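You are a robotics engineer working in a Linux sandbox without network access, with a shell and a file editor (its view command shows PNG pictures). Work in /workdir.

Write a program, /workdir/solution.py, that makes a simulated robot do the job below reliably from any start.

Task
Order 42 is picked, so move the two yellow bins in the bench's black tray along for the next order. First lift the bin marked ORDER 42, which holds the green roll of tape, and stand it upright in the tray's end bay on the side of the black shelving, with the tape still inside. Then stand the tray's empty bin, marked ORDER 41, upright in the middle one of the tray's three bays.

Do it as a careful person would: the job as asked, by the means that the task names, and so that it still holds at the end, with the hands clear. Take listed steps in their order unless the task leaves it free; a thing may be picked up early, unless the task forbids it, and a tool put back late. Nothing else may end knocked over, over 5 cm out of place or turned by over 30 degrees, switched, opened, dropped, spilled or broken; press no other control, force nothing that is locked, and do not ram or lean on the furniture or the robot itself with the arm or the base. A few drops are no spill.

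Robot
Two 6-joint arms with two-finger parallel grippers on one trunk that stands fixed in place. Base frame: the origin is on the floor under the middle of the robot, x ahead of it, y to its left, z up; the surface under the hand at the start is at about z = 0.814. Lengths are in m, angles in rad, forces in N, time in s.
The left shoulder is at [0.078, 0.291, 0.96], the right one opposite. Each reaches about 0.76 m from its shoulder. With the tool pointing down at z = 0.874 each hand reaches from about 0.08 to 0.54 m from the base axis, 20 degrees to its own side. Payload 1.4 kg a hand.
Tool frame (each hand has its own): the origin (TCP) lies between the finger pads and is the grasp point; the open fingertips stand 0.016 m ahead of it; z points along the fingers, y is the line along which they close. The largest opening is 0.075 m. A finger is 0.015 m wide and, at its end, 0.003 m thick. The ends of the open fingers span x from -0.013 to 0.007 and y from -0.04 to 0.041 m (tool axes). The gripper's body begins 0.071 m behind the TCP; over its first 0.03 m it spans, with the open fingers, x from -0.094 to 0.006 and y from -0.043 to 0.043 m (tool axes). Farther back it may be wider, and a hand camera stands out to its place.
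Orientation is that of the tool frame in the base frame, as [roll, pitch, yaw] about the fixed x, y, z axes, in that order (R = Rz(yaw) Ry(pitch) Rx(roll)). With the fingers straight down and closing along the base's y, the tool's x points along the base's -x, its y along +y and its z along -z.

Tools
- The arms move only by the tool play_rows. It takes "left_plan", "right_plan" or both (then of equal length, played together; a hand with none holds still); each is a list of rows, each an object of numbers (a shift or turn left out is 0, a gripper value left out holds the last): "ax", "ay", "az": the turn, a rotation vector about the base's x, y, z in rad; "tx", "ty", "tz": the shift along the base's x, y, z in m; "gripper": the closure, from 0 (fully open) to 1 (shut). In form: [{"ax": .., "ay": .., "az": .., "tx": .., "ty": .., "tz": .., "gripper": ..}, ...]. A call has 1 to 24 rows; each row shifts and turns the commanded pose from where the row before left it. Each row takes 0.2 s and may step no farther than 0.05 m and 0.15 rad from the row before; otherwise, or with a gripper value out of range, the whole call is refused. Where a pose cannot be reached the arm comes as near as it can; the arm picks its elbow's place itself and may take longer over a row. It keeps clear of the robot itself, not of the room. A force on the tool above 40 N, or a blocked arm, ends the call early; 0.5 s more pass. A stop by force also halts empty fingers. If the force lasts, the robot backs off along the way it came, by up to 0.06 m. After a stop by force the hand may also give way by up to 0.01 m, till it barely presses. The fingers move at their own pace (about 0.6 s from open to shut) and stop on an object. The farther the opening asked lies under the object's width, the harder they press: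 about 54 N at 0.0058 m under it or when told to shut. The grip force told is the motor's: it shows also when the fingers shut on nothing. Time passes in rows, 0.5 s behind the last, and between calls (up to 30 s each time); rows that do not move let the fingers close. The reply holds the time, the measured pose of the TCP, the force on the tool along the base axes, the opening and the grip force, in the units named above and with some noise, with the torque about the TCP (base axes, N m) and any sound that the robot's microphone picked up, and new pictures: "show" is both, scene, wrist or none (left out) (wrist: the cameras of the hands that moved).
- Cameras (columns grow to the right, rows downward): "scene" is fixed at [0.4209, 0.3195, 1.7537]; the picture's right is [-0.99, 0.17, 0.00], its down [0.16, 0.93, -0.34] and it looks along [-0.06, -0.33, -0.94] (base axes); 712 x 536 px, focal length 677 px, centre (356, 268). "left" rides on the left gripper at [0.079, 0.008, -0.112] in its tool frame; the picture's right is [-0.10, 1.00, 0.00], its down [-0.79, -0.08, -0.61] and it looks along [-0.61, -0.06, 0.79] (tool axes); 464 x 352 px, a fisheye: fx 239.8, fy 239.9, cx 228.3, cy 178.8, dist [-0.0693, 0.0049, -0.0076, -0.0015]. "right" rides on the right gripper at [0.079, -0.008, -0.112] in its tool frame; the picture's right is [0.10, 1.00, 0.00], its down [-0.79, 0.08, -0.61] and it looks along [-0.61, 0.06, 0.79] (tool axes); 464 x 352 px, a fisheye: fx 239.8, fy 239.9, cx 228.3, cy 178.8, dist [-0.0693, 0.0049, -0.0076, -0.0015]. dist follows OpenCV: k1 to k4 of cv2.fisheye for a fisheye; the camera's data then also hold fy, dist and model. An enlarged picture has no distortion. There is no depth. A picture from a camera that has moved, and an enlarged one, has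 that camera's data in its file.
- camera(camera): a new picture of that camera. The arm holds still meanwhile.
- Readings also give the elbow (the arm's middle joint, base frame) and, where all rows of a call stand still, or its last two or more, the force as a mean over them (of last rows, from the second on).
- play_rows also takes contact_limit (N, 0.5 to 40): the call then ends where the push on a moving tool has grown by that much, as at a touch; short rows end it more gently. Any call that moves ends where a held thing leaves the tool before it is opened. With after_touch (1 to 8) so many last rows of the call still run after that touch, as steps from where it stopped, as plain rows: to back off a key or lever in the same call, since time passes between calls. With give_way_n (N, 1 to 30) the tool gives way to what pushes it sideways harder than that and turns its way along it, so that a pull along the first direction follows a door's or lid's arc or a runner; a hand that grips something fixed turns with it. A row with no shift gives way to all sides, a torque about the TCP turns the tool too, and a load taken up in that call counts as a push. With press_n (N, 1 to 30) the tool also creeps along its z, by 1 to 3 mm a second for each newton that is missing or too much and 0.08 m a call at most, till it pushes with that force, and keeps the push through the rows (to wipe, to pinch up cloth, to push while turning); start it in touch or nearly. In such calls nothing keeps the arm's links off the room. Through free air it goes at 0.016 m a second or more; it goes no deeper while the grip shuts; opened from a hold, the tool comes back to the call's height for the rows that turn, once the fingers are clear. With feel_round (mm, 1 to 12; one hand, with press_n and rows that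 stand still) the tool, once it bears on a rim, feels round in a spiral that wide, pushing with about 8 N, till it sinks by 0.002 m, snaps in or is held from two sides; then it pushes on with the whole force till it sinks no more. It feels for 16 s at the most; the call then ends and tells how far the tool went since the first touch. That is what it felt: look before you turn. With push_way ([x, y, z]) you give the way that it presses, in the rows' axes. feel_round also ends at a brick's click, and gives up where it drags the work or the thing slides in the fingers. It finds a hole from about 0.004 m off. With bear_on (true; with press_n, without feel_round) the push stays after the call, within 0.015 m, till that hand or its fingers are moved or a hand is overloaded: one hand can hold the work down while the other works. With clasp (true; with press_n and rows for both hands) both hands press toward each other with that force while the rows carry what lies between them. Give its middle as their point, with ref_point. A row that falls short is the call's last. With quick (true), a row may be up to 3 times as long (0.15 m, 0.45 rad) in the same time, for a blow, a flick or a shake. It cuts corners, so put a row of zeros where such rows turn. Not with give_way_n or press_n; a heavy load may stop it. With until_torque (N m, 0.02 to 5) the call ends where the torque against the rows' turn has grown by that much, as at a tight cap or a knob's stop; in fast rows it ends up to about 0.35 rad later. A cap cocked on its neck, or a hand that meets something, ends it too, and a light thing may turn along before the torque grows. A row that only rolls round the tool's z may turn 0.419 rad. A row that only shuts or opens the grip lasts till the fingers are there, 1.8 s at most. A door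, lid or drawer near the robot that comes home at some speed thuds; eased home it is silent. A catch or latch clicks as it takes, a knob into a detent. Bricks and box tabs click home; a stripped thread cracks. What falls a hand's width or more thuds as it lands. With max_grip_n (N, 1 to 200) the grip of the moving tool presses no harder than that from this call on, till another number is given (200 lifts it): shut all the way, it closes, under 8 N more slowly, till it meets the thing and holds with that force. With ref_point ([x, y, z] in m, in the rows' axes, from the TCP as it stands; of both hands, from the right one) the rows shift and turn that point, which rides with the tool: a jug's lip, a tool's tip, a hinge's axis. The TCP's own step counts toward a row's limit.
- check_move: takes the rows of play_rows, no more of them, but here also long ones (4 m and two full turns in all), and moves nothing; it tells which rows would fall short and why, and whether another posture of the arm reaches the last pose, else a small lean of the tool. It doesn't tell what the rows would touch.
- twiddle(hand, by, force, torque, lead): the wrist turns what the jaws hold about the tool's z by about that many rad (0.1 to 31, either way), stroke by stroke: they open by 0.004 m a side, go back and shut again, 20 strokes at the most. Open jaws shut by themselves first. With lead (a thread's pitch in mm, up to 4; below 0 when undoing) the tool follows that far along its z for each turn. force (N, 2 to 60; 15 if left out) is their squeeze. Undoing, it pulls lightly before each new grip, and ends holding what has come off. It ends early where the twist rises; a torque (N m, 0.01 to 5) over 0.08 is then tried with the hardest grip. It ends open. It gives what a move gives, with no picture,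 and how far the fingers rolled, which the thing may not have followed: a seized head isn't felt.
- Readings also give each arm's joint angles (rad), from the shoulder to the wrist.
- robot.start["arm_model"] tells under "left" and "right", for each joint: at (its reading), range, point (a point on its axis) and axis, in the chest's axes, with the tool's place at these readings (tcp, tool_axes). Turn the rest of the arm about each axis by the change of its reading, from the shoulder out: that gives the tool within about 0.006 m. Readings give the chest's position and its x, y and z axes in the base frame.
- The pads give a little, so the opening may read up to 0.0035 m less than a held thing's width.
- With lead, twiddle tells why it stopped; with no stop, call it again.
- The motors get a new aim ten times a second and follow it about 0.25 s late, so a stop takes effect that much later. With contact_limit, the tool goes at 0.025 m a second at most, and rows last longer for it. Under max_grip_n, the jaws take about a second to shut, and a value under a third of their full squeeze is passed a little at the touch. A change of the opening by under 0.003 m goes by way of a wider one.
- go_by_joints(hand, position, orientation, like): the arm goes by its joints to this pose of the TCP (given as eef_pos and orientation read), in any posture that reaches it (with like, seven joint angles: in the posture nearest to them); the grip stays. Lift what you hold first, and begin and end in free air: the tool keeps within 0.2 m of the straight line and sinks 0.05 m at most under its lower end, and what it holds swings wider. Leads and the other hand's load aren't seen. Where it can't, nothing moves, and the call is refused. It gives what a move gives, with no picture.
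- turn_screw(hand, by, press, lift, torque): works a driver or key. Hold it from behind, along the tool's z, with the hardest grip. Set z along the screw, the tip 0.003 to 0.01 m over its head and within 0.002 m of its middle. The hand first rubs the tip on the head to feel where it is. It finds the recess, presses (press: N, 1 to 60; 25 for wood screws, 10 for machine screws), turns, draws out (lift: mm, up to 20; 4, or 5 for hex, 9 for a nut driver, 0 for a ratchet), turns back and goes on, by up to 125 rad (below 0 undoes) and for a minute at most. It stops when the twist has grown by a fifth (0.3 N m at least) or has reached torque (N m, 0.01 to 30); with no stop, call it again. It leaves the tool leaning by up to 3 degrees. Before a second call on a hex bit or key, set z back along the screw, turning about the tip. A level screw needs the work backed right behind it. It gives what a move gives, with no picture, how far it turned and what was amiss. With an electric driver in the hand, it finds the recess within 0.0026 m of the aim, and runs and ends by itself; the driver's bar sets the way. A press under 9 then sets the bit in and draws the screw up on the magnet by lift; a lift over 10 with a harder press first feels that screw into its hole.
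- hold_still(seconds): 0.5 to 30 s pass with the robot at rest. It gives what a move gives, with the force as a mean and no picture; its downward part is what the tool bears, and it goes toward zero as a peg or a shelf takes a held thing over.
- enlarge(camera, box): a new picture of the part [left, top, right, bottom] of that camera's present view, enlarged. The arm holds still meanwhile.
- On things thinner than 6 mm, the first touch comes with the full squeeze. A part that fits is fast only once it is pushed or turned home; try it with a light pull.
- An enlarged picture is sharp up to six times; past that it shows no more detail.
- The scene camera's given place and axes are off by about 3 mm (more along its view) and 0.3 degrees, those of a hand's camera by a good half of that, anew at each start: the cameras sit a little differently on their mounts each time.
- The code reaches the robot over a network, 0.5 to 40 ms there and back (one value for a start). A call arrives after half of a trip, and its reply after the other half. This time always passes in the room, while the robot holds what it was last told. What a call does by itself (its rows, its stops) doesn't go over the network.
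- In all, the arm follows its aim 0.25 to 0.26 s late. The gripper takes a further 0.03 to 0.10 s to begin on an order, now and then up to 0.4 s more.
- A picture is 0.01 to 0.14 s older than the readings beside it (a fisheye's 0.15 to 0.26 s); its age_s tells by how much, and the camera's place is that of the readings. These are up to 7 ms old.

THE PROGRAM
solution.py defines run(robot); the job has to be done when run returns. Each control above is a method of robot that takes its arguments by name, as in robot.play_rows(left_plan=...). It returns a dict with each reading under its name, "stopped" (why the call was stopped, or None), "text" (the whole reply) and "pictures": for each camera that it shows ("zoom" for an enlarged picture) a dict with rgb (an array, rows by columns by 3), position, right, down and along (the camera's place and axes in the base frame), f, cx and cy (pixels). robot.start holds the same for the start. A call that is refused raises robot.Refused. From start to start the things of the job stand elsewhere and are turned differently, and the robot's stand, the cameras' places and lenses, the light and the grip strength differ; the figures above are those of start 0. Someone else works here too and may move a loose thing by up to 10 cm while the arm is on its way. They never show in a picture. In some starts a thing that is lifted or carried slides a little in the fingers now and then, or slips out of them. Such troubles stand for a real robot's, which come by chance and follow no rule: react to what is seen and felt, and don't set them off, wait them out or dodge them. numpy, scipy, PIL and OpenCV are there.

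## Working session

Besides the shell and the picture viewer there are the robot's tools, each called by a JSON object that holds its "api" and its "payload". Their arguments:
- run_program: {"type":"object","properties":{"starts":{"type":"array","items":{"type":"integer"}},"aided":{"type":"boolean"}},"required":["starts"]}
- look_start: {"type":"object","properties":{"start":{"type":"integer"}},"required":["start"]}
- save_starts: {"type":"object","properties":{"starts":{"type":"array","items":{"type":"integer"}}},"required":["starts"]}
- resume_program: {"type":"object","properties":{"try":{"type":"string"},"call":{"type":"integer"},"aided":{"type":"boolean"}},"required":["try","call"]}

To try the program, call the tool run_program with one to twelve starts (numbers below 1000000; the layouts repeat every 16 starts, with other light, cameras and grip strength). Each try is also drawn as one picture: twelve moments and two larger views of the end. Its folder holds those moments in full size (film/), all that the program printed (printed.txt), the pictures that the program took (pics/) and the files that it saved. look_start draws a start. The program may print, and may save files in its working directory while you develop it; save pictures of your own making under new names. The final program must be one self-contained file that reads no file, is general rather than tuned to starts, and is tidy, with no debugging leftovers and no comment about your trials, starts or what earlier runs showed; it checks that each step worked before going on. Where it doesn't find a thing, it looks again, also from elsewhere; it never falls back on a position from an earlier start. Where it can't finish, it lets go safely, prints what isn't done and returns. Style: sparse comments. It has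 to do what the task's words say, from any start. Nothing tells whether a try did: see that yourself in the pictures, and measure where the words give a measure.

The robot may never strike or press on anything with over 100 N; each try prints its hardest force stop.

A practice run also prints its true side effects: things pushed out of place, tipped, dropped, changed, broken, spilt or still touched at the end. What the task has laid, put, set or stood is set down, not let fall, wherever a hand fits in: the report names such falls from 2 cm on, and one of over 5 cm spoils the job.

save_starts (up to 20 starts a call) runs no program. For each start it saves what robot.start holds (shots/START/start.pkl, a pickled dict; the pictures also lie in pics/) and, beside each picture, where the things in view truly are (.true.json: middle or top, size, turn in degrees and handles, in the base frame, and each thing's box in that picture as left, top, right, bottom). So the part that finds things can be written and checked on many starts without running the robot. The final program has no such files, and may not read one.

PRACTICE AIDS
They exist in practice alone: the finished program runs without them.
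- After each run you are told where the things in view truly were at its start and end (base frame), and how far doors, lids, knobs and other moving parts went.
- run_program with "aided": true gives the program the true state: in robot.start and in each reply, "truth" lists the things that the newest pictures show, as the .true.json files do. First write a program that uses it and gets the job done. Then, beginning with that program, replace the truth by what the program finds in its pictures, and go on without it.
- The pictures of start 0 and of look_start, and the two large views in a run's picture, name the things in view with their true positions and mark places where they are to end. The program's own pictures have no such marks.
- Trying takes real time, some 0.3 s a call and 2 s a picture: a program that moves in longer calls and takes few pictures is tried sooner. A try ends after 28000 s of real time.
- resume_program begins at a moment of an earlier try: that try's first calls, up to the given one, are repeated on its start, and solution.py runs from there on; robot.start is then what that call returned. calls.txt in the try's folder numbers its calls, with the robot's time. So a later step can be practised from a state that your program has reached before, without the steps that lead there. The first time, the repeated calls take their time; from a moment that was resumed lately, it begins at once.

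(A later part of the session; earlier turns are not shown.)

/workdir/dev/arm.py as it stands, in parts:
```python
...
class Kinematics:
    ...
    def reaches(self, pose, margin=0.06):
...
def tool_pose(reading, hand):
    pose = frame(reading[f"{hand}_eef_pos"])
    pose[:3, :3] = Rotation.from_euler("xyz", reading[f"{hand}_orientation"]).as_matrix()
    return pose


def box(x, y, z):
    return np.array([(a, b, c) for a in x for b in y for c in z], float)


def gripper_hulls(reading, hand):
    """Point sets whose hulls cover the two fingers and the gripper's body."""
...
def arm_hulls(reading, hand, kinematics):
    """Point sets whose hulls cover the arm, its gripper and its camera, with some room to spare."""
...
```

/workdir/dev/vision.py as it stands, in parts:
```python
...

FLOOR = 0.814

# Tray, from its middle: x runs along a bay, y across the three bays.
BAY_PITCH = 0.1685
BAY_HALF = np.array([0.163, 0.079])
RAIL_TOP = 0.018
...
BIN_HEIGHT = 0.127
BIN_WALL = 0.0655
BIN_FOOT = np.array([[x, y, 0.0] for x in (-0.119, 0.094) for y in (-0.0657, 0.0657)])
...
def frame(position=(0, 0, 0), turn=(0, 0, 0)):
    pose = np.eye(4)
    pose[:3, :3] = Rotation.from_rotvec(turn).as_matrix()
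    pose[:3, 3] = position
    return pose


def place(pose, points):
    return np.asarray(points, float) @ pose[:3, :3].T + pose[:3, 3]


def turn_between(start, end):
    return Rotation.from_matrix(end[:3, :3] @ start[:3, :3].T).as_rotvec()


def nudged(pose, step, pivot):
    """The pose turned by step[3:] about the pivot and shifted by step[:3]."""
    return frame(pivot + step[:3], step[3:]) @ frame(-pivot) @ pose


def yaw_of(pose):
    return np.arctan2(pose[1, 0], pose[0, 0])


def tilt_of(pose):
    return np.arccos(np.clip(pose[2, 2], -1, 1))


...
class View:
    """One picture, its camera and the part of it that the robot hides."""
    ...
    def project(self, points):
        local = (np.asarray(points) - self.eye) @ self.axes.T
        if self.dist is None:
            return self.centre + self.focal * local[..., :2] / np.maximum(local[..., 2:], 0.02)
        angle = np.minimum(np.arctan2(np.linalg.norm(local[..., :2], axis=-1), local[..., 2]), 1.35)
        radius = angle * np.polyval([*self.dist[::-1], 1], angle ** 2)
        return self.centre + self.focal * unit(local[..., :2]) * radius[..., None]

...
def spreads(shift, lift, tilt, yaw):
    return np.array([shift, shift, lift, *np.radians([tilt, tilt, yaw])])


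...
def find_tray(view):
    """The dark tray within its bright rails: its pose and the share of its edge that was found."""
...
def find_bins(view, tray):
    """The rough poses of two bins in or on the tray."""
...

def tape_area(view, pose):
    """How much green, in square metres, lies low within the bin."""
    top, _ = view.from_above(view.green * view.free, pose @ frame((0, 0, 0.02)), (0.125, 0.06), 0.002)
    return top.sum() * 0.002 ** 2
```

```bash
cd /workdir; cat > dev/task.py <<'EOF'


class Setback(Exception):
    """A step did not work; the bins have to be looked at anew."""


class Arm:
    def __init__(self, cell, hand):
        self.cell, self.hand = cell, hand
        self.side = 1 if hand == "left" else -1
        self.kinematics = Kinematics(cell.reading, hand)
        self.aim = self.read()
        self.error = np.zeros(6)

    def read(self):
        return tool_pose(self.cell.reading, self.hand)

    def gap(self):
        return self.cell.reading[f"{self.hand}_finger_gap"]

    def pose(self):
        """Where the tool truly is: its reading, mended by what the cameras showed."""
        return shifted(self.read(), self.error)

    def lag(self):
        return difference(self.read(), self.aim)

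    def rows(self, step, pace):
        count = int(np.clip(np.ceil(max(np.linalg.norm(step[:3]) / pace,
                                        np.linalg.norm(step[3:]) / (4 * pace))), 2, 20))
        shares = np.r_[0.5, np.ones(count - 1), 0.5] / count
        return [dict(zip(("tx", "ty", "tz", "ax", "ay", "az"), map(float, share * step))) for share in shares]

    def step(self, step, pace, **options):
        """Moves the commanded pose by a shift and a turn; tells whether that went through."""
        lag = self.lag()
        whole = self.cell.play({self.hand: self.rows(step, pace)}, **options)
        self.aim = shifted(self.aim, step) if whole else shifted(self.read(), lag)
        return whole

    def go(self, target, pace, **options):
        return self.step(difference(self.pose(), target), pace, **options)

    def settle(self, target, shift=0.003, turn=0.02):
        """Makes up for the give of the joints."""
        for _ in range(3):
            miss = difference(self.pose(), target)
            if np.linalg.norm(miss[:3]) < shift and np.linalg.norm(miss[3:]) < turn:
                break
            if not self.step(0.8 * miss, SLOW):
                break

    def grip(self, closure):
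        self.cell.play({self.hand: [{"gripper": closure}]})


class Cell:
    """The robot, its last readings and its cameras."""

    def __init__(self, robot):
        self.robot, self.reading = robot, robot.start
        self.scene = View(robot.start["pictures"]["scene"])
        self.arms = {hand: Arm(self, hand) for hand in ("left", "right")}

    def play(self, plans, **options):
        plans = {f"{hand}_plan": rows + [{"tz": 0.0}] for hand, rows in plans.items()}
        self.reading = self.robot.play_rows(**plans, **options)
        return not self.reading["stopped"] and "out of reach" not in self.reading["text"]

    def hulls(self):
        return [hull for hand, arm in self.arms.items() for hull in arm_hulls(self.reading, hand, arm.kinematics)]

    def look(self):
        return View(self.robot.camera(camera="scene")["pictures"]["scene"], self.hulls())

    def look_closely(self, pose):
        pixels = self.scene.project(place(pose, box((-0.16, 0.16), (-0.1, 0.1), (0, BIN_HEIGHT))))
        size = np.array(self.scene.free.shape[::-1])
        low = np.clip(pixels.min(0), 0, size - 60)
        high = np.clip(pixels.max(0), low + 60, size)
        reply = self.robot.enlarge(camera="scene", box=[int(v) for v in (*low, *high)])
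        return View(reply["pictures"]["zoom"], self.hulls())

    def look_from(self, arm):
        picture = self.robot.camera(camera=arm.hand)["pictures"][arm.hand]
        return View(picture, gripper_hulls(self.reading, arm.hand))

    def park(self, back=0.0):
        """Takes the hands out of the scene camera's way."""
        for arm in self.arms.values():
            rest = frame((0.22 - back, arm.side * (0.28 + back / 2), FLOOR + 0.226)) @ hand_turn(np.radians(25))
            for _ in range(2):
                if np.linalg.norm(difference(arm.read(), rest)[:3]) > 0.015:
                    arm.step(difference(arm.aim, rest), FAST)


# -------------------------------------------------------------------- task

def hand_turn(pitch):
    """Fingers down and closing along y, leaning forward by the pitch."""
    return frame(turn=(0, np.pi - pitch, 0))


def foot_heights(pose):
    return place(pose, BIN_FOOT)[:, 2] - FLOOR


def raised(pose, height):
    return frame((0, 0, height)) @ pose


def levelled(pose):
    return frame((*pose[:2, 3], FLOOR), (0, 0, yaw_of(pose)))


class Job:
    def __init__(self, robot):
        self.cell = Cell(robot)
        self.tray = None
        self.bins = {}
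        self.end_side = None
        self.tape_seen = False

    def bay(self, name):
        return self.tray @ frame((0, self.end_side * BAY_PITCH * (name == FULL), 0))

    def other(self, name):
        return self.bins[EMPTY if name == FULL else FULL]

    def stands_in_bay(self, name, slack):
        pose = self.bins[name]
        foot = place(np.linalg.inv(self.bay(name)) @ pose, BIN_FOOT)
        return tilt_of(pose) < np.radians(3.5) and np.all(np.abs(foot[:, :2]) < BAY_HALF + slack)

    def survey(self):
        """Finds the tray and both bins with the hands out of the way."""
        for back in (0.0, 0.04, 0.02, 0.06):
            self.cell.park(back)
            view = self.cell.look()
            if self.tray is None:
                tray, share = find_tray(view)
                if share < 0.5:
                    continue
                self.tray = tray
            poses, shares, greens = find_bins(view, self.tray), [], []
            for k in (0, 1):
                close = self.cell.look_closely(poses[k])
                poses[k], share = resting_pose(close, poses[k], poses[1 - k])
                shares.append(share)
                greens.append(tape_area(close, poses[k]))
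            if min(shares) > 0.55 and self.name_bins(poses, greens):
                return
        raise Setback("the tray, the bins or the tape could not be made out")

    def name_bins(self, poses, greens):
        across = [place(np.linalg.inv(self.tray), pose[:3, 3])[1] for pose in poses]
        if self.end_side is None:
            if max(greens) < TAPE_SEEN:
                return False
            # The end bay by the shelving is the one across the tape's bin from the empty bin.
            full = int(np.argmax(greens))
            self.end_side = 1 if across[full] > across[1 - full] else -1
        full = int(np.argmax(self.end_side * np.array(across)))
        self.bins = {FULL: poses[full], EMPTY: poses[1 - full]}
        self.tape_seen = greens[full] > TAPE_SEEN
        return True

    def choose_grasp(self, name, arm):
        """The tool's pose on the bin's outer wall, as near its middle and as upright as the reach allows."""
        start, goal = self.bins[name], self.bay(name)
        options = [(back / 0.01 + (pitch - 22) / 3, back, pitch)
                   for back in np.arange(0, 0.071, 0.01) for pitch in (22, 26, 30)]
        for _, back, pitch in sorted(options):
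            grasp = (frame((-0.01 - back, arm.side * BIN_WALL, BIN_HEIGHT - GRIP_DEPTH))
                     @ hand_turn(np.radians(pitch)))
            stops = (raised(start, 0.01), raised(self.lift_off(name), CARRY + 0.015), raised(goal, CARRY + 0.015))
            if all(arm.kinematics.reaches(shifted(stop @ grasp, -arm.error)) for stop in stops):
                break
        return grasp

    def lift_off(self, name):
        """Where the bin is raised to: square to the tray, and halfway to the middle of its bay's length."""
        x, y, _ = place(np.linalg.inv(self.tray), self.bins[name][:3, 3])
        return self.tray @ frame((x / 2, y, 0))

    def sight(self, name, arm, spread):
        """Learns from the hand's camera where the hand truly is beside the standing bin."""
        tool, to_read = arm.read(), arm.read() @ np.linalg.inv(arm.pose())
        prior = (to_read @ self.bins[name], tool[:3, 3], spread)
        seen, share = best_fit(self.cell.look_from(arm), prior, [to_read @ self.other(name)], 20)
        error = difference(tool, self.bins[name] @ np.linalg.inv(seen) @ tool)
        if share < 0.6 or np.linalg.norm(error[:3]) > 0.025 or np.linalg.norm(error[3:]) > 0.17:
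            raise Setback(f"{name} is not where the hand expected it")
        return error

    def check_unmoved(self, name):
        pose = self.bins[name]
        prior = (pose, pose[:3, 3], spreads(0.015, 5e-4, 0.1, 2))
        seen, share = best_fit(self.cell.look_closely(pose), prior, [self.other(name)], 24)
        if share > 0.7 and np.linalg.norm(seen[:2, 3] - pose[:2, 3]) > 0.006:
            raise Setback(f"{name} has been moved")

    def take(self, name, arm):
        """Pinches the bin's wall and gives the bin's pose in the tool's frame."""
        grasp = self.choose_grasp(name, arm)
        pose = self.bins[name]
        hover = frame((min(-0.07, grasp[0, 3] - 0.04) - grasp[0, 3], 0, 0.075)) @ grasp
        arm.go(raised(pose @ hover, max(0.0, foot_heights(pose).max())), FAST)
        error = self.sight(name, arm, spreads(0.008, 0.008, 3, 3))
        self.check_unmoved(name)
        arm.error = error
        grasp = self.choose_grasp(name, arm)
        arm.go(pose @ frame((-0.02, 0, 0.05)) @ grasp, SLOW)
        if not arm.go(pose @ grasp, SLOW, contact_limit=18):
            raise Setback(f"the hand did not get down to the wall of {name}")
        arm.error = self.sight(name, arm, spreads(0.005, 0.003, 1.2, 1.2))
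        self.check_unmoved(name)
        arm.settle(pose @ grasp)
        arm.grip(1.0)
        if not WALL_GAP[0] < arm.gap() < WALL_GAP[1]:
            raise Setback(f"the fingers did not close on the wall of {name}")
        return np.linalg.inv(arm.pose()) @ pose

    def track(self, name, arm, held):
        """Looks how the bin sits in the fingers and where it is; gives its pose in the tool's frame."""
        if not WALL_GAP[0] < arm.gap() < WALL_GAP[1]:
            raise Setback(f"{name} slipped out of the fingers")
        tool, to_read = arm.read(), arm.read() @ np.linalg.inv(arm.pose())
        view, others = self.cell.look_from(arm), [to_read @ self.other(name)]
        for slide in (1, 4):
            spread = np.array([0.003 * slide, 0.003, 0.003 * slide, *np.radians([1.5, 2 * slide, 1.5])])
            seen, share = best_fit(view, (tool @ held, tool[:3, 3], spread), others, 14)
            if share > 0.8:
                break
        if share < 0.55:
            raise Setback(f"{name} cannot be made out in the fingers")
        held = np.linalg.inv(tool) @ seen
        expected = arm.pose() @ held
        prior = (expected, arm.pose()[:3, 3], spreads(0.003, 0.002, 1.2, 1.2))
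        seen, share = best_fit(self.cell.look_closely(expected), prior, [self.other(name)], 14)
        if share > 0.6:
            arm.error = difference(tool, seen @ np.linalg.inv(held))
        self.bins[name] = arm.pose() @ held
        if BIN_HEIGHT - np.linalg.inv(held)[2, 3] < LEAST_DEPTH:
            raise Setback(f"{name} has slid to the fingertips")
        return held

    def bring(self, name, arm, held, target, across):
        """Brings the held bin level to a pose over the tray, to within a sideways distance."""
        for _ in range(4):
            tool = target @ np.linalg.inv(held)
            if arm.go(tool, SLOW):
                arm.settle(tool)
            held = self.track(name, arm, held)
            miss = place(np.linalg.inv(target) @ self.bins[name], BIN_FOOT) - BIN_FOOT
            if np.all(np.abs(miss) < (0.015, across, 0.007)):
                return held
        if miss[:, 2].min() < RAIL_TOP + 0.003 - CARRY or np.any(np.abs(miss[:, :2]) > (0.03, across + 0.008)):
            raise Setback(f"{name} could not be held clear over the tray")
        return held

    def set_down(self, name, arm, held):
        """Lowers the bin till the tray bears it."""
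        for _ in range(3):
            pose = arm.pose() @ held
            if not arm.step(np.array([0, 0, -max(foot_heights(pose).min(), 0), 0, 0, 0]), GENTLE):
                break
            # The joints spring back as the tray takes over the weight.
            unload = -arm.lag() * (0, 0, 1, 1, 1, 0) - (0, 0, 0.002, 0, 0, 0)
            arm.step(unload, GENTLE)
            if foot_heights(arm.pose() @ held).min() < 0.003 or arm.lag()[2] < -0.004:
                break
        self.bins[name] = arm.pose() @ held

    def let_go(self, arm):
        arm.grip(0.4)
        tool = arm.pose()
        arm.aim = shifted(arm.read(), arm.lag())
        height = max(FLOOR + BIN_HEIGHT + 0.055 - tool[2, 3], 0)
        if height > 0.01:
            arm.step(np.array([-0.5 * height, 0, height, 0, 0, 0]) - arm.lag(), SLOW * 1.5)
        arm.grip(0.0)

    def transfer(self, name):
        arm = self.cell.arms["left" if (self.end_side > 0) == (name == FULL) else "right"]
        held = None
        try:
            start, goal = raised(self.lift_off(name), CARRY), raised(self.bay(name), CARRY)
            held = self.take(name, arm)
            held = self.bring(name, arm, held, start, 0.012)
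            way = difference(start, goal)
            if np.linalg.norm(way[:3]) > 0.08:
                held = self.bring(name, arm, held, shifted(start, way / 2), 0.012)
            held = self.bring(name, arm, held, goal, 0.004)
        finally:
            if held is not None and arm.gap() > WALL_GAP[0]:
                self.set_down(name, arm, np.linalg.inv(arm.pose()) @ self.bins[name])
            self.let_go(arm)

    def pending(self, tries):
        """The bins that are not in their bays yet; one that stands askew there is set right once."""
        return [name for name in (FULL, EMPTY) if not self.stands_in_bay(name, -0.003 if tries[name] < 2 else 0.004)]

    def work(self):
        tries = {FULL: 0, EMPTY: 0}
        self.survey()
        while self.pending(tries):
            name = self.pending(tries)[0]
            if tries[name] >= MOST_TRIES:
                raise Setback(f"{name} could not be stood in its bay")
            tries[name] += 1
            try:
                self.transfer(name)
            except Setback as setback:
                print(f"Looking again: {setback}.")
            self.survey()
        if not self.tape_seen:
            raise Setback(f"the tape is not to be seen in {FULL}")


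def run(robot):
    job = Job(robot)
    try:
        job.work()
        print(f"Done: {FULL} stands in the end bay with its tape, and {EMPTY} in the middle bay.")
    except (Setback, robot.Refused) as trouble:
        print(f"Not done: {trouble}.")
EOF
python3 - <<'EOF'
s=open('/workdir/dev/vision.py').read()
s=s.replace('''def yaw_of(pose):''','''def shifted(pose, step):
    return nudged(pose, step, pose[:3, 3])


def difference(start, end):
    return np.r_[end[:3, 3] - start[:3, 3], turn_between(start, end)]


def yaw_of(pose):''')
s=s.replace('''def tape_area(''','''def resting_pose(view, rough, other):
    """A bin's pose, be it flat on the tray or propped on a divider or rail, and its outline's share."""
    pivot = place(rough, (0, 0, BIN_HEIGHT))
    pose, share = best_fit(view, (rough, pivot, spreads(0.01, 0.008, 7, 4)), [other], 24)
    if tilt_of(pose) < np.radians(2):
        return best_fit(view, (rough, pivot, spreads(0.01, 5e-4, 0.1, 4)), [other], 12)
    return pose, share


def tape_area(''')
s=s.replace('''FLOOR = 0.814
''','''FULL, EMPTY = "ORDER 42", "ORDER 41"
FLOOR = 0.814
CARRY = 0.032
GRIP_DEPTH = 0.025
LEAST_DEPTH = 0.004
WALL_GAP = (0.006, 0.022)
TAPE_SEEN = 1e-4
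MOST_TRIES = 7
FAST, SLOW, GENTLE = 0.03, 0.012, 0.006  # metres a row
''')
open('/workdir/dev/vision.py','w').write(s)
EOF
cat > dev/harness.py <<'EOF'


# ===== practice harness =====
import pickle, time as _time
np.set_printoptions(suppress=True, linewidth=200)
_LOG = []
def _f6(d): return '[' + ' '.join(f'{v*1000:.0f}' for v in d[:3]) + ' | ' + ' '.join(f'{np.degrees(v):.1f}' for v in d[3:]) + ']'
class _Rec:
    def __init__(s, robot):
        s._r = robot; s.start = robot.start; s.Refused = robot.Refused; s.n = 0; s.truth = []
        _LOG.append(('start', {}, robot.start))
    def __getattr__(s, name):
        def call(**kw):
            r = getattr(s._r, name)(**kw); s.n += 1
            _LOG.append((name, kw, r))
            t = [t for t in r.get('truth') or [] if t['name'] == 'parts bin' and t['centre'][2] < 1.0]
            if t: s.truth = t
            if name == 'play_rows':
                extra = [l for l in r['text'].split('\n') if not l.startswith(('time', 'left_', 'right_', 'chest', 'left joints', 'right joints'))]
                if r['stopped'] or extra: print(f'   !! call {s.n} t={r["time"]}', r['stopped'], extra)
            return r
        return call
def _state(job, name, arm, tag):
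    rob = job.cell.robot; p = job.bins[name]; c = place(p, (0, 0, 0.0635)); fh = foot_heights(p)
    s = f'{tag:7s}#{rob.n} t={job.cell.reading["time"]:.0f} est {(c*1000).round().astype(int)} y{np.degrees(yaw_of(p)):.1f} t{np.degrees(tilt_of(p)):.1f} f{fh.min()*1000:.0f}'
    if rob.truth:
        t = min(rob.truth, key=lambda t: np.linalg.norm(np.array(t['centre']) - c))
        s += f' TRUE d{((c-t["centre"])*1000).round().astype(int)} y{t["yaw"]+90:.0f} t{t["tilt"]} f{(t["foot_top_z"][0]-FLOOR)*1000:.0f}'
    if arm: s += f' err{_f6(arm.error)} lag{_f6(arm.lag())} gap{arm.gap()*1000:.1f}'
    return s
_shares = []
_bf = best_fit
def best_fit(*a):
    r = _bf(*a); _shares.append(f'{r[1]:.2f}'); return r
def _wrap(meth):
    f = getattr(Job, meth)
    def g(job, name, arm, *a):
        _shares.clear()
        try: r = f(job, name, arm, *a)
        except Setback:
            print(_state(job, name, arm, meth + '!'), *_shares); raise
        x = ''
        if meth in ('track', 'take'):
            G = np.linalg.inv(r); x = 'grasp' + _f6(np.r_[G[:3, 3], turn_between(hand_turn(0), G)])
        if meth == 'sight': x = 'new' + _f6(r)
        if meth == 'set_down':
            job.cell.look_closely(job.bins[name]); x = f'F{job.cell.reading[arm.hand+"_force"]}'
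        print(_state(job, name, arm, meth), x, *_shares); return r
    setattr(Job, meth, g)
for _m in ('sight', 'take', 'track', 'set_down'): _wrap(_m)
_sv = Job.survey
def _survey(job):
    _shares.clear(); _sv(job)
    job.cell.robot.truth = [t for l in _LOG[-3:] for t in l[2].get('truth') or [] if t['name'] == 'parts bin' and t['centre'][2] < 1.0]
    for n in (FULL, EMPTY): print(_state(job, n, None, 'survey'), 'in bay frame', _f6(difference(job.bay(n), job.bins[n])), job.tape_seen, *_shares[3:])
Job.survey = _survey
_run = run
def run(robot):
    try: _run(_Rec(robot))
    finally: pickle.dump(_LOG, open('log.pkl', 'wb'))
EOF
cat > dev/build.sh <<'EOF'
cd /workdir; cat dev/vision.py dev/arm.py dev/task.py > dev/clean.py
if [ "$1" = clean ]; then cp dev/clean.py solution.py; else cat dev/clean.py dev/harness.py $1 > solution.py; fi
python3 -m py_compile solution.py
EOF
sh dev/build.sh
```

```text
(no output)
```

{"api": "run_program", "payload": {"starts": [3], "aided": true}}

```text
start 3: the program ran to its end; ended at 106 s after 91 calls; force stops 0; side effects: none; picture: runs/008_start3/film.png
truly, at the start (base frame, m): parts bin middle [0.508, 0.016, 0.877], turned -89.0 degrees; right tray bay top [0.483, -0.156, 0.814], turned -90.0 degrees; parts bin middle [0.493, 0.189, 0.877], turned -88.0 degrees; middle tray bay top [0.483, 0.012, 0.814], turned -90.0 degrees; insulating tape middle [0.494, 0.016, 0.827], turned -90.0 degrees
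truly, at the end (base frame, m): parts bin middle [0.481, -0.157, 0.877], turned -90.0 degrees; right tray bay top [0.483, -0.156, 0.814], turned -90.0 degrees; parts bin middle [0.486, 0.012, 0.877], turned -90.0 degrees; middle tray bay top [0.483, 0.012, 0.814], turned -90.0 degrees; insulating tape middle [0.468, -0.156, 0.827], turned -91.0 degrees; parts bin middle [0.17, -0.683, 1.061], turned -179.0 degrees
truly, parts that move: tablet holder slides from 0 (shut) to 60 (open) mm: -0 at the start, -0 to -0 on the way, -0 at the end; clamp lever turns from 0 (shut) to 75 (open) degrees: 0 at the start, 0 to 0 on the way, 0 at the end
2 -3 | 1.3 -0.2 0.8] lag[5 1 14 | 1.5 -2.4 -0.2] gap10.0 grasp[4 -60 94 | 2.0 -21.1 0.4] 0.79 0.77 0.98
set_down#41 t=49 est [ 482 -157  881] y0.3 t0.2 f3 TRUE d[1 0 3] y0 t1 f0 err[14 2 -3 | 1.3 -0.2 0.8] lag[7 3 2 | 0.4 -1.1 -0.2] gap10.0 F[-2.9, -1.0, -0.9]
survey #48 t=56 est [ 483 -160  878] y-0.1 t0.1 f0 TRUE d[ 2 -3  1] y0 t0 f0 in bay frame [-3 -1 0 | 0.1 0.0 0.1] True 0.99 0.98 0.98 1.00
survey #48 t=56 est [495 186 878] y1.4 t0.0 f0 TRUE d[ 2 -3  1] y2 t0 f0 in bay frame [9 176 0 | -0.0 0.0 1.5] True 0.99 0.98 0.98 1.00
sight  #50 t=60 est [495 186 878] y1.4 t0.0 f0 TRUE d[ 2 -3  1] y2 t0 f0 err[0 0 0 | 0.0 0.0 0.0] lag[2 -1 -0 | 0.1 -0.2 -0.0] gap75.1 new[-1 -4 4 | 0.5 -1.8 -5.0] 0.99
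sight  #54 t=65 est [495 186 878] y1.4 t0.0 f0 TRUE d[ 2 -3  1] y2 t0 f0 err[-1 -4 4 | 0.5 -1.8 -5.0] lag[-0 2 -7 | 0.3 0.6 0.2] gap75.1 new[1 -5 3 | 0.3 -1.6 -5.3] 0.96
take   #57 t=68 est [495 186 878] y1.4 t0.0 f0 TRUE d[ 2 -4  0] y2 t0 f0 err[1 -5 3 | 0.3 -1.6 -5.3] lag[-1 3 -4 | 0.8 0.4 0.2] gap10.4 grasp[-8 64 101 | -0.6 -21.9 0.1] 0.96 1.00
track  #63 t=73 est [490 192 905] y0.0 t3.3 f24 TRUE d[ 3 -3  1] y0 t4 f22 err[1 -5 4 | 0.9 -1.3 -5.0] lag[7 -4 15 | -1.2 -3.3 0.3] gap10.2 grasp[-8 63 102 | -2.7 -21.7 0.5] 0.84 0.98
track  #68 t=78 est [493 186 911] y0.3 t3.0 f27 TRUE d[ 3 -3  2] y1 t3 f23 err[0 -6 5 | 1.3 -1.6 -4.9] lag[5 -2 12 | -1.2 -2.4 0.1] gap10.1 grasp[-8 63 101 | -2.8 -19.1 0.4] 0.89 0.94
track  #73 t=85 est [491 100 912] y0.4 t4.4 f25 TRUE d[ 3 -3  2] y1 t5 f21 err[0 -5 6 | 1.6 -1.8 -4.6] lag[6 -6 3 | -1.4 -1.0 0.2] gap9.9 grasp[-8 62 100 | -2.9 -15.2 0.4] 0.78 0.77 0.97
track  #76 t=88 est [489  95 908] y-0.2 t0.5 f30 TRUE d[ 3 -2  3] y0 t0 f27 err[-0 -7 6 | 1.5 -2.0 -5.0] lag[5 -4 5 | -1.6 -1.0 -0.0] gap9.9 grasp[-8 62 100 | -2.9 -15.2 0.4] 0.81 0.98
track  #79 t=91 est [488  11 909] y0.1 t0.5 f31 TRUE d[ 3 -3  4] y0 t1 f27 err[1 -5 6 | 1.3 -1.9 -4.8] lag[3 -4 5 | -1.2 -0.9 0.1] gap9.9 grasp[-7 62 100 | -3.0 -15.1 0.3] 0.80 0.85 0.99
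set_down#84 t=98 est [490  10 881] y0.0 t0.5 f3 TRUE d[ 4 -2  3] y0 t0 f0 err[1 -5 6 | 1.3 -1.9 -4.8] lag[2 -2 -2 | -0.4 -0.0 0.2] gap9.9 F[-6.1, 2.9, -2.2]
survey #91 t=106 est [ 483 -160  878] y-0.1 t0.1 f0 TRUE d[ 2 -3  1] y0 t0 f0 in bay frame [-3 -1 0 | 0.1 0.0 0.0] True 0.99 0.94 0.98 0.98
survey #91 t=106 est [488   9 878] y-0.0 t0.1 f1 TRUE d[ 2 -3  1] y0 t0 f0 in bay frame [2 -1 1 | -0.1 0.0 0.1] True 0.99 0.94 0.98 0.98
Done: ORDER 42 stands in the end bay with its tape, and ORDER 41 in the middle bay.
```

```bash
cd /workdir && cat dev/build.sh && cat dev/vision.py
```

```text
cd /workdir; cat dev/vision.py dev/arm.py dev/task.py > dev/clean.py
if [ "$1" = clean ]; then cp dev/clean.py solution.py; else cat dev/clean.py dev/harness.py $1 > solution.py; fi
python3 -m py_compile solution.py
"""Move two parts bins one bay along their tray, each carried by a side wall."""
import cv2
import numpy as np
from scipy.optimize import least_squares
from scipy.spatial.transform import Rotation

FULL, EMPTY = "ORDER 42", "ORDER 41"
FLOOR = 0.814
CARRY = 0.032
GRIP_DEPTH = 0.025
LEAST_DEPTH = 0.004
WALL_GAP = (0.006, 0.022)
TAPE_SEEN = 1e-4
MOST_TRIES = 7
FAST, SLOW, GENTLE = 0.03, 0.012, 0.006  # metres a row

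# Tray, from its middle: x runs along a bay, y across the three bays.
BAY_PITCH = 0.1685
BAY_HALF = np.array([0.163, 0.079])
RAIL_TOP = 0.018
RAIL_WIDTH = 0.045
TRAY_X = (-0.181, 0.168)
TRAY_Y = (-0.2515, 0.2515)

# Bin, from the middle of its underside: x toward its low front, z up.
BIN_HEIGHT = 0.127
BIN_WALL = 0.0655
BIN_FOOT = np.array([[x, y, 0.0] for x in (-0.119, 0.094) for y in (-0.0657, 0.0657)])
# Convex outlines in (x, z), each with the spans of y that it fills, in mm.
BIN_PARTS = [
    ([(-119, 0), (94, 0), (94, 4), (-119, 4)], [(-65.7, 65.7)]),
    ([(-118.5, 0), (-116, 0), (-116, 122), (-118.5, 122)], [(-62, 62)]),
    ([(-134.5, 117), (-120, 117), (-120, 127), (-134.5, 127)], [(-71.2, 71.2)]),
    ([(-118.5, 2), (94, 2), (125, 24), (133, 68), (117, 123), (-118.5, 123)], [(-62.3, -60.3), (60.3, 62.3)]),
    ([(-120, 117), (118, 117), (118, 120), (-120, 120)], [(-71.2, -62.3), (62.3, 71.2)]),
    ([(-120, 117), (118, 117), (119, 127), (-120, 127)], [(-71.2, -68.5), (68.5, 71.2)]),
    ([(94, 2), (125, 24), (123, 25), (92.7, 4)], [(-62, 62)]),
    ([(125, 24), (134.5, 68), (129, 68), (123, 25)], [(-65.7, 65.7)]),
    ([(134.5, 68), (119.5, 120), (116, 120), (131, 68)], [(-67.5, -62.3), (62.3, 67.5)]),
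]
BIN_CREASES = [
    ((92.7, -55, 4), (92.7, 55, 4)), ((-116, -55, 4), (-116, 55, 4)),
    ((-105, -60.3, 4), (90, -60.3, 4)), ((-105, 60.3, 4), (90, 60.3, 4)),
    ((-110, -60.3, 123), (110, -60.3, 123)), ((-110, 60.3, 123), (110, 60.3, 123)),
    ((-120, -55, 127), (-120, 55, 127)),
]
# The least contrast of each kind of edge, and how much it counts in a fit.
EDGE_KINDS = {"outline": (0.12, 1.0), "crease": (0.03, 0.5), "rail": (0.3, 1.0)}


# ---------------------------------------------------------------- geometry

def frame(position=(0, 0, 0), turn=(0, 0, 0)):
    pose = np.eye(4)
    pose[:3, :3] = Rotation.from_rotvec(turn).as_matrix()
    pose[:3, 3] = position
    return pose


def place(pose, points):
    return np.asarray(points, float) @ pose[:3, :3].T + pose[:3, 3]


def turn_between(start, end):
    return Rotation.from_matrix(end[:3, :3] @ start[:3, :3].T).as_rotvec()


def nudged(pose, step, pivot):
    """The pose turned by step[3:] about the pivot and shifted by step[:3]."""
    return frame(pivot + step[:3], step[3:]) @ frame(-pivot) @ pose


def shifted(pose, step):
    return nudged(pose, step, pose[:3, 3])


def difference(start, end):
    return np.r_[end[:3, 3] - start[:3, 3], turn_between(start, end)]


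def yaw_of(pose):
    return np.arctan2(pose[1, 0], pose[0, 0])


def tilt_of(pose):
    return np.arccos(np.clip(pose[2, 2], -1, 1))


def unit(vectors):
    return vectors / np.maximum(np.linalg.norm(vectors, axis=-1, keepdims=True), 1e-12)


def along_lines(lines, spacing):
    """Evenly spread points on line segments, and the lines' directions there."""
    points, ways = [], []
    for a, b in np.asarray(lines, float):
        count = int(np.linalg.norm(b - a) / spacing + 0.5)
        for share in (np.arange(count) + 0.5) / max(count, 1):
            points.append(a + share * (b - a))
            ways.append(unit(b - a))
    return np.array(points), np.array(ways)


class BinShape:
    def __init__(self):
        self.solids, edges = [], []
        for outline, spans in BIN_PARTS:
            for low, high in spans:
                near = np.array([(x, low, z) for x, z in outline]) / 1000
                far = np.array([(x, high, z) for x, z in outline]) / 1000
                sides = unit(np.cross([0, 1, 0], np.roll(near, -1, 0) - near))
                self.solids.append((np.vstack([sides, [0, -1, 0], [0, 1, 0]]),
                                    np.r_[(sides * near).sum(1), -near[0, 1], far[0, 1]]))
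                edges += [*zip(near, far), *zip(near, np.roll(near, -1, 0)), *zip(far, np.roll(far, -1, 0))]
        self.edges = along_lines(edges, 0.007)
        self.creases = along_lines(np.array(BIN_CREASES) / 1000, 0.007)

    def first_hit(self, poses, eye, points):
        """Where rays from the eye first meet a bin, with 1 standing for the given points."""
        first = np.full(len(points), np.inf)
        for pose in poses:
            origin = (eye - pose[:3, 3]) @ pose[:3, :3]
            rays = (points - eye) @ pose[:3, :3]
            for normals, offsets in self.solids:
                rate = normals @ rays.T + 1e-15
                at = (offsets - normals @ origin)[:, None] / rate
                enter = np.where(rate < 0, at, 0).max(0)
                leave = np.where(rate > 0, at, np.inf).min(0)
                first = np.where(enter < leave, np.minimum(first, enter), first)
        return first


BIN = BinShape()


# ------------------------------------------------------------------ vision

class View:
    """One picture, its camera and the part of it that the robot hides."""

    def __init__(self, picture, robot_hulls=()):
        self.eye = np.array(picture["position"], float)
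        self.axes = np.array([picture["right"], picture["down"], picture["along"]], float)
        self.focal = np.array([picture["f"], picture.get("fy", picture["f"])], float)
        self.centre = np.array([picture["cx"], picture["cy"]], float) - 0.5
        self.dist = picture.get("dist")
        rgb = cv2.GaussianBlur(np.asarray(picture["rgb"], np.float32), (0, 0), 0.6)
        red, green, blue = rgb[..., 0], rgb[..., 1], rgb[..., 2]
        chroma = np.minimum(red, green) - blue
        self.green = (green > 1.25 * red + 6) & (green > 1.05 * blue + 6)
        self.yellow = np.clip((chroma / (rgb.max(2) + 40) - 0.12) / 0.25, 0, 1) * ~self.green
        self.chroma = np.maximum(chroma, 0) / max(np.percentile(chroma, 95), 60)
        self.light = np.log(rgb.mean(2) + 20)
        self.free = np.ones(red.shape, np.float32)
        if self.dist is not None:
            rows, columns = np.indices(red.shape)
            self.free[np.hypot(columns - self.centre[0], rows - self.centre[1]) > 0.95 * self.focal[0]] = 0
        for hull in robot_hulls:
            cv2.fillConvexPoly(self.free, cv2.convexHull(np.rint(self.project(hull)).astype(np.int32)), 0)

    def project(self, points):
        local = (np.asarray(points) - self.eye) @ self.axes.T
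        if self.dist is None:
            return self.centre + self.focal * local[..., :2] / np.maximum(local[..., 2:], 0.02)
        angle = np.minimum(np.arctan2(np.linalg.norm(local[..., :2], axis=-1), local[..., 2]), 1.35)
        radius = angle * np.polyval([*self.dist[::-1], 1], angle ** 2)
        return self.centre + self.focal * unit(local[..., :2]) * radius[..., None]

    @staticmethod
    def read(image, pixels):
        pixels = np.asarray(pixels, np.float32)
        grid = pixels if pixels.ndim == 3 else pixels[None]
        values = cv2.remap(image.astype(np.float32), grid[..., 0], grid[..., 1], cv2.INTER_LINEAR)
        return values.reshape(pixels.shape[:-1])

    def from_above(self, image, origin, half, cell):
        """The image as a map of the xy plane of a frame, indexed by x and y."""
        x, y = (np.arange(-round(h / cell), round(h / cell) + 1) * cell for h in half)
        grid = np.stack(np.meshgrid(x, y, [0.0], indexing="ij"), -1)[:, :, 0]
        return self.read(image, self.project(place(origin, grid))), grid

    def steps_across(self, kind, points, across, reach):
        """Pixel normals at the points, and the place and height of the best edge of that kind along each."""
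        pixels = self.project(points)
        normals = unit(self.project(points + 1e-4 * across) - pixels)
        offsets = np.arange(-reach - 4, reach + 4.1, 0.5)
        lines = pixels[:, None] + offsets[None, :, None] * normals[:, None]
        kernel = np.array([[0.1, 0.15, 0.25, 0.3, 0.2, 0, -0.2, -0.3, -0.25, -0.15, -0.1]], np.float32)
        drop = cv2.filter2D(self.read(self.chroma if kind == "outline" else self.light, lines), -1, kernel)
        if kind == "crease":
            drop = np.abs(drop)
        peak = (drop >= np.roll(drop, 1, 1)) & (drop >= np.roll(drop, -1, 1)) & (np.abs(offsets) <= reach)
        peak &= cv2.erode(self.read(self.free, lines), np.ones((1, 9))) > 0.9
        if kind == "outline":
            yellow = self.read(self.yellow, lines)
            peak &= np.roll(yellow, 4, 1) - np.roll(yellow, -7, 1) > 0.25
        best = (drop * peak * (1 - 0.5 * np.abs(offsets) / reach)).argmax(1)
        rows = np.arange(len(best))
        return normals, lines[rows, best], (drop * peak)[rows, best]


def seen_edges(view, pose, others, samples):
    """Those of the bin's samples that the camera sees, each with a step of one pixel across its edge."""
    points, ways = place(pose, samples[0]), samples[1] @ pose[:3, :3].T
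    keep = view.read(view.free, view.project(points)) > 0.9
    points, ways = points[keep], ways[keep]
    distance = np.linalg.norm(points - view.eye, axis=1)
    keep = BIN.first_hit([pose, *others], view.eye, points) > 1 - 0.002 / distance
    across = unit(np.cross(ways, points - view.eye)) * (distance / view.focal[0])[:, None]
    return points[keep], across[keep]


def bin_outline(view, pose, others):
    """Points where the bin borders on its background, each with the way out."""
    points, across = seen_edges(view, pose, others, BIN.edges)
    points, across = np.vstack([points, points]), np.vstack([across, -across])
    for pixels, on_bin in ((0.2, False), (-0.2, True), (3, False), (-2, True)):
        keep = np.isfinite(BIN.first_hit([pose, *others], view.eye, points + pixels * across)) == on_bin
        points, across = points[keep], across[keep]
    return points, unit(across)


def adjust(view, pose, prior, matches, scale):
    """Robust Gauss-Newton steps that draw matched points of a body to their pixels."""
    prior_pose, pivot, spread = prior
    points, normals, targets, trust = (np.concatenate(part) for part in zip(*matches))
    noise = np.maximum(0.0025 * view.focal[0] / np.linalg.norm(points - view.eye, axis=1), 3.0)
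    local = place(np.linalg.inv(pose), points)
    anchor = place(np.linalg.inv(prior_pose), pivot)

    def misses(candidate):
        return ((view.project(place(candidate, local)) - targets) * normals).sum(1)

    for _ in range(4):
        centre = place(pose, anchor)
        miss = misses(pose)
        slope = np.stack([(misses(nudged(pose, 1e-5 * e, centre)) - miss) / 1e-5 for e in np.eye(6)], 1)
        weighted = slope.T * trust / noise ** 2 / (1 + (miss / scale) ** 2) ** 2
        drift = np.r_[centre - pivot, turn_between(prior_pose, pose)]
        step = np.linalg.solve(weighted @ slope + np.diag(spread ** -2.0),
                               -weighted @ miss - drift / spread ** 2)
        pose = nudged(pose, step, centre)
    return pose


def match(view, kind, points, across, reach):
    """Pairs points with edges of the picture; also gives the share that lies on its edge already."""
    least, trust = EDGE_KINDS[kind]
    normals, targets, height = view.steps_across(kind, points, across, reach)
    near = np.linalg.norm(targets - view.project(points), axis=1) < 2.5
    return (points, normals, targets, trust * (height > least)), np.mean(near & (height > least))


def fit_bin(view, pose, prior, others, reach):
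    """The nearest fitting pose of a bin, with the shares of its outline and its creases that were found."""
    outline_share = crease_share = 0.0
    for step, span in enumerate(np.maximum(reach * np.array([1, 1, 0.7, 0.5, 0.35, 0.25, 0, 0]), 4)):
        points, across = bin_outline(view, pose, others)
        if len(points) < 15:
            return pose, 0.0, 0.0
        pairs, outline_share = match(view, "outline", points, across, span)
        matches = [pairs]
        points, across = seen_edges(view, pose, others, BIN.creases)
        if step > 0 and len(points):
            pairs, crease_share = match(view, "crease", points, unit(across), span)
            matches.append(pairs)
        pose = adjust(view, pose, prior, matches, max(0.6 * span, 2.5))
    return pose, outline_share, crease_share


def best_fit(view, prior, others, reach):
    """The best of the fits that begin at the expected pose and round about it, with its outline's share."""
    guess, pivot, spread = prior
    anchor = place(np.linalg.inv(guess), pivot)
    steps = np.diag(spread)[spread > (0.002, 0.002, 0.002, 0.01, 0.01, 0.01)]
    best = (-np.inf, guess, 0.0)
    for step in np.vstack([np.zeros(6), steps, -steps]):
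        pose, outline_share, crease_share = fit_bin(view, nudged(guess, step, pivot), prior, others, reach)
        drift = np.r_[place(pose, anchor) - pivot, turn_between(guess, pose)] / spread
        score = outline_share + 0.4 * crease_share - 0.004 * drift @ drift
        if score > best[0]:
            best = (score, pose, outline_share)
        if score > 1.3:
            break
    return best[1:]


def spreads(shift, lift, tilt, yaw):
    return np.array([shift, shift, lift, *np.radians([tilt, tilt, yaw])])


def tray_edges():
    """The rails' inner edges, each point with the way into the tray."""
    (x0, x1), (y0, y1) = TRAY_X, TRAY_Y
    corners = np.array([(x0, y0, RAIL_TOP), (x1, y0, RAIL_TOP), (x1, y1, RAIL_TOP), (x0, y1, RAIL_TOP)])
    points, ways = along_lines(list(zip(corners, np.roll(corners, -1, 0))), 0.006)
    return points, np.cross([0, 0, 1], ways)


def find_tray(view):
    """The dark tray within its bright rails: its pose and the share of its edge that was found."""
    cell = 0.004
    x, y = np.meshgrid(np.arange(-60, 61) * cell, np.arange(-78, 79) * cell, indexing="ij")
    outside = np.max([TRAY_X[0] - x, x - TRAY_X[1], TRAY_Y[0] - y, y - TRAY_Y[1]], 0)
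    rail, dark = (outside > 0) & (outside < RAIL_WIDTH), (outside < 0) & (outside > -0.06)
    template = (rail / rail.sum() - dark / dark.sum()).astype(np.float32)
    usable = view.free * (cv2.dilate(view.yellow, np.ones((5, 5))) < 0.6)
    contrast = cv2.GaussianBlur((view.light - np.median(view.light)) * usable, (0, 0), 1.0)
    best = (-np.inf, None)
    for yaw in np.radians(np.arange(-30, 31, 2)):
        origin = frame((0.45, 0, FLOOR + RAIL_TOP), (0, 0, yaw))
        top, grid = view.from_above(contrast, origin, (0.32, 0.4), cell)
        score = cv2.filter2D(top, -1, template, borderType=cv2.BORDER_CONSTANT)
        at = np.unravel_index(score.argmax(), score.shape)
        if score[at] > best[0]:
            best = (score[at], origin @ frame(grid[at] - [0, 0, RAIL_TOP]))
    pose, share = best[1], 0.0
    prior = (pose, pose[:3, 3].copy(), spreads(0.02, 1e-4, 0.01, 3))
    local, inward = tray_edges()
    for reach in (8, 6, 4, 4):
        points, across = place(pose, local), inward @ pose[:3, :3].T
        keep = view.read(usable, view.project(points)) > 0.9
        if keep.sum() < 40:
            return pose, 0.0
        pairs, share = match(view, "rail", points[keep], across[keep], reach)
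        pose = adjust(view, pose, prior, [pairs], 0.5 * reach)
    return pose, share


def find_bins(view, tray):
    """The rough poses of two bins in or on the tray."""
    cell = 0.004
    x, y = np.meshgrid(np.arange(-40, 41) * cell, np.arange(-24, 25) * cell, indexing="ij")
    outside = np.max([-0.1345 - x, x - 0.125, np.abs(y) - 0.071], 0)
    template = (1.0 * (outside < 0) - 0.7 * ((outside > 0) & (outside < 0.02))).astype(np.float32)
    origin = tray @ frame((0, 0, BIN_HEIGHT))
    top, grid = view.from_above(view.yellow * view.free, origin, (0.3, 0.4), cell)
    poses = []
    for _ in range(2):
        score = cv2.filter2D(top, -1, template, borderType=cv2.BORDER_CONSTANT)
        score[(np.abs(grid[..., 0]) > 0.14) | (np.abs(grid[..., 1]) > 0.28)] = -np.inf
        at = grid[np.unravel_index(score.argmax(), score.shape)]
        poses.append(tray @ frame(at))
        top[np.all(np.abs(grid - at)[..., :2] < (0.15, 0.078), -1)] = 0
    for k in (0, 1, 0):
        poses[k] = best_fit(view, (poses[k], poses[k][:3, 3], spreads(0.02, 5e-4, 0.1, 8)), [poses[1 - k]], 20)[0]
    return poses


def resting_pose(view, rough, other):
    """A bin's pose, be it flat on the tray or propped on a divider or rail, and its outline's share."""
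    pivot = place(rough, (0, 0, BIN_HEIGHT))
    pose, share = best_fit(view, (rough, pivot, spreads(0.01, 0.008, 7, 4)), [other], 24)
    if tilt_of(pose) < np.radians(2):
        return best_fit(view, (rough, pivot, spreads(0.01, 5e-4, 0.1, 4)), [other], 12)
    return pose, share


def tape_area(view, pose):
    """How much green, in square metres, lies low within the bin."""
    top, _ = view.from_above(view.green * view.free, pose @ frame((0, 0, 0.02)), (0.125, 0.06), 0.002)
    return top.sum() * 0.002 ** 2
```

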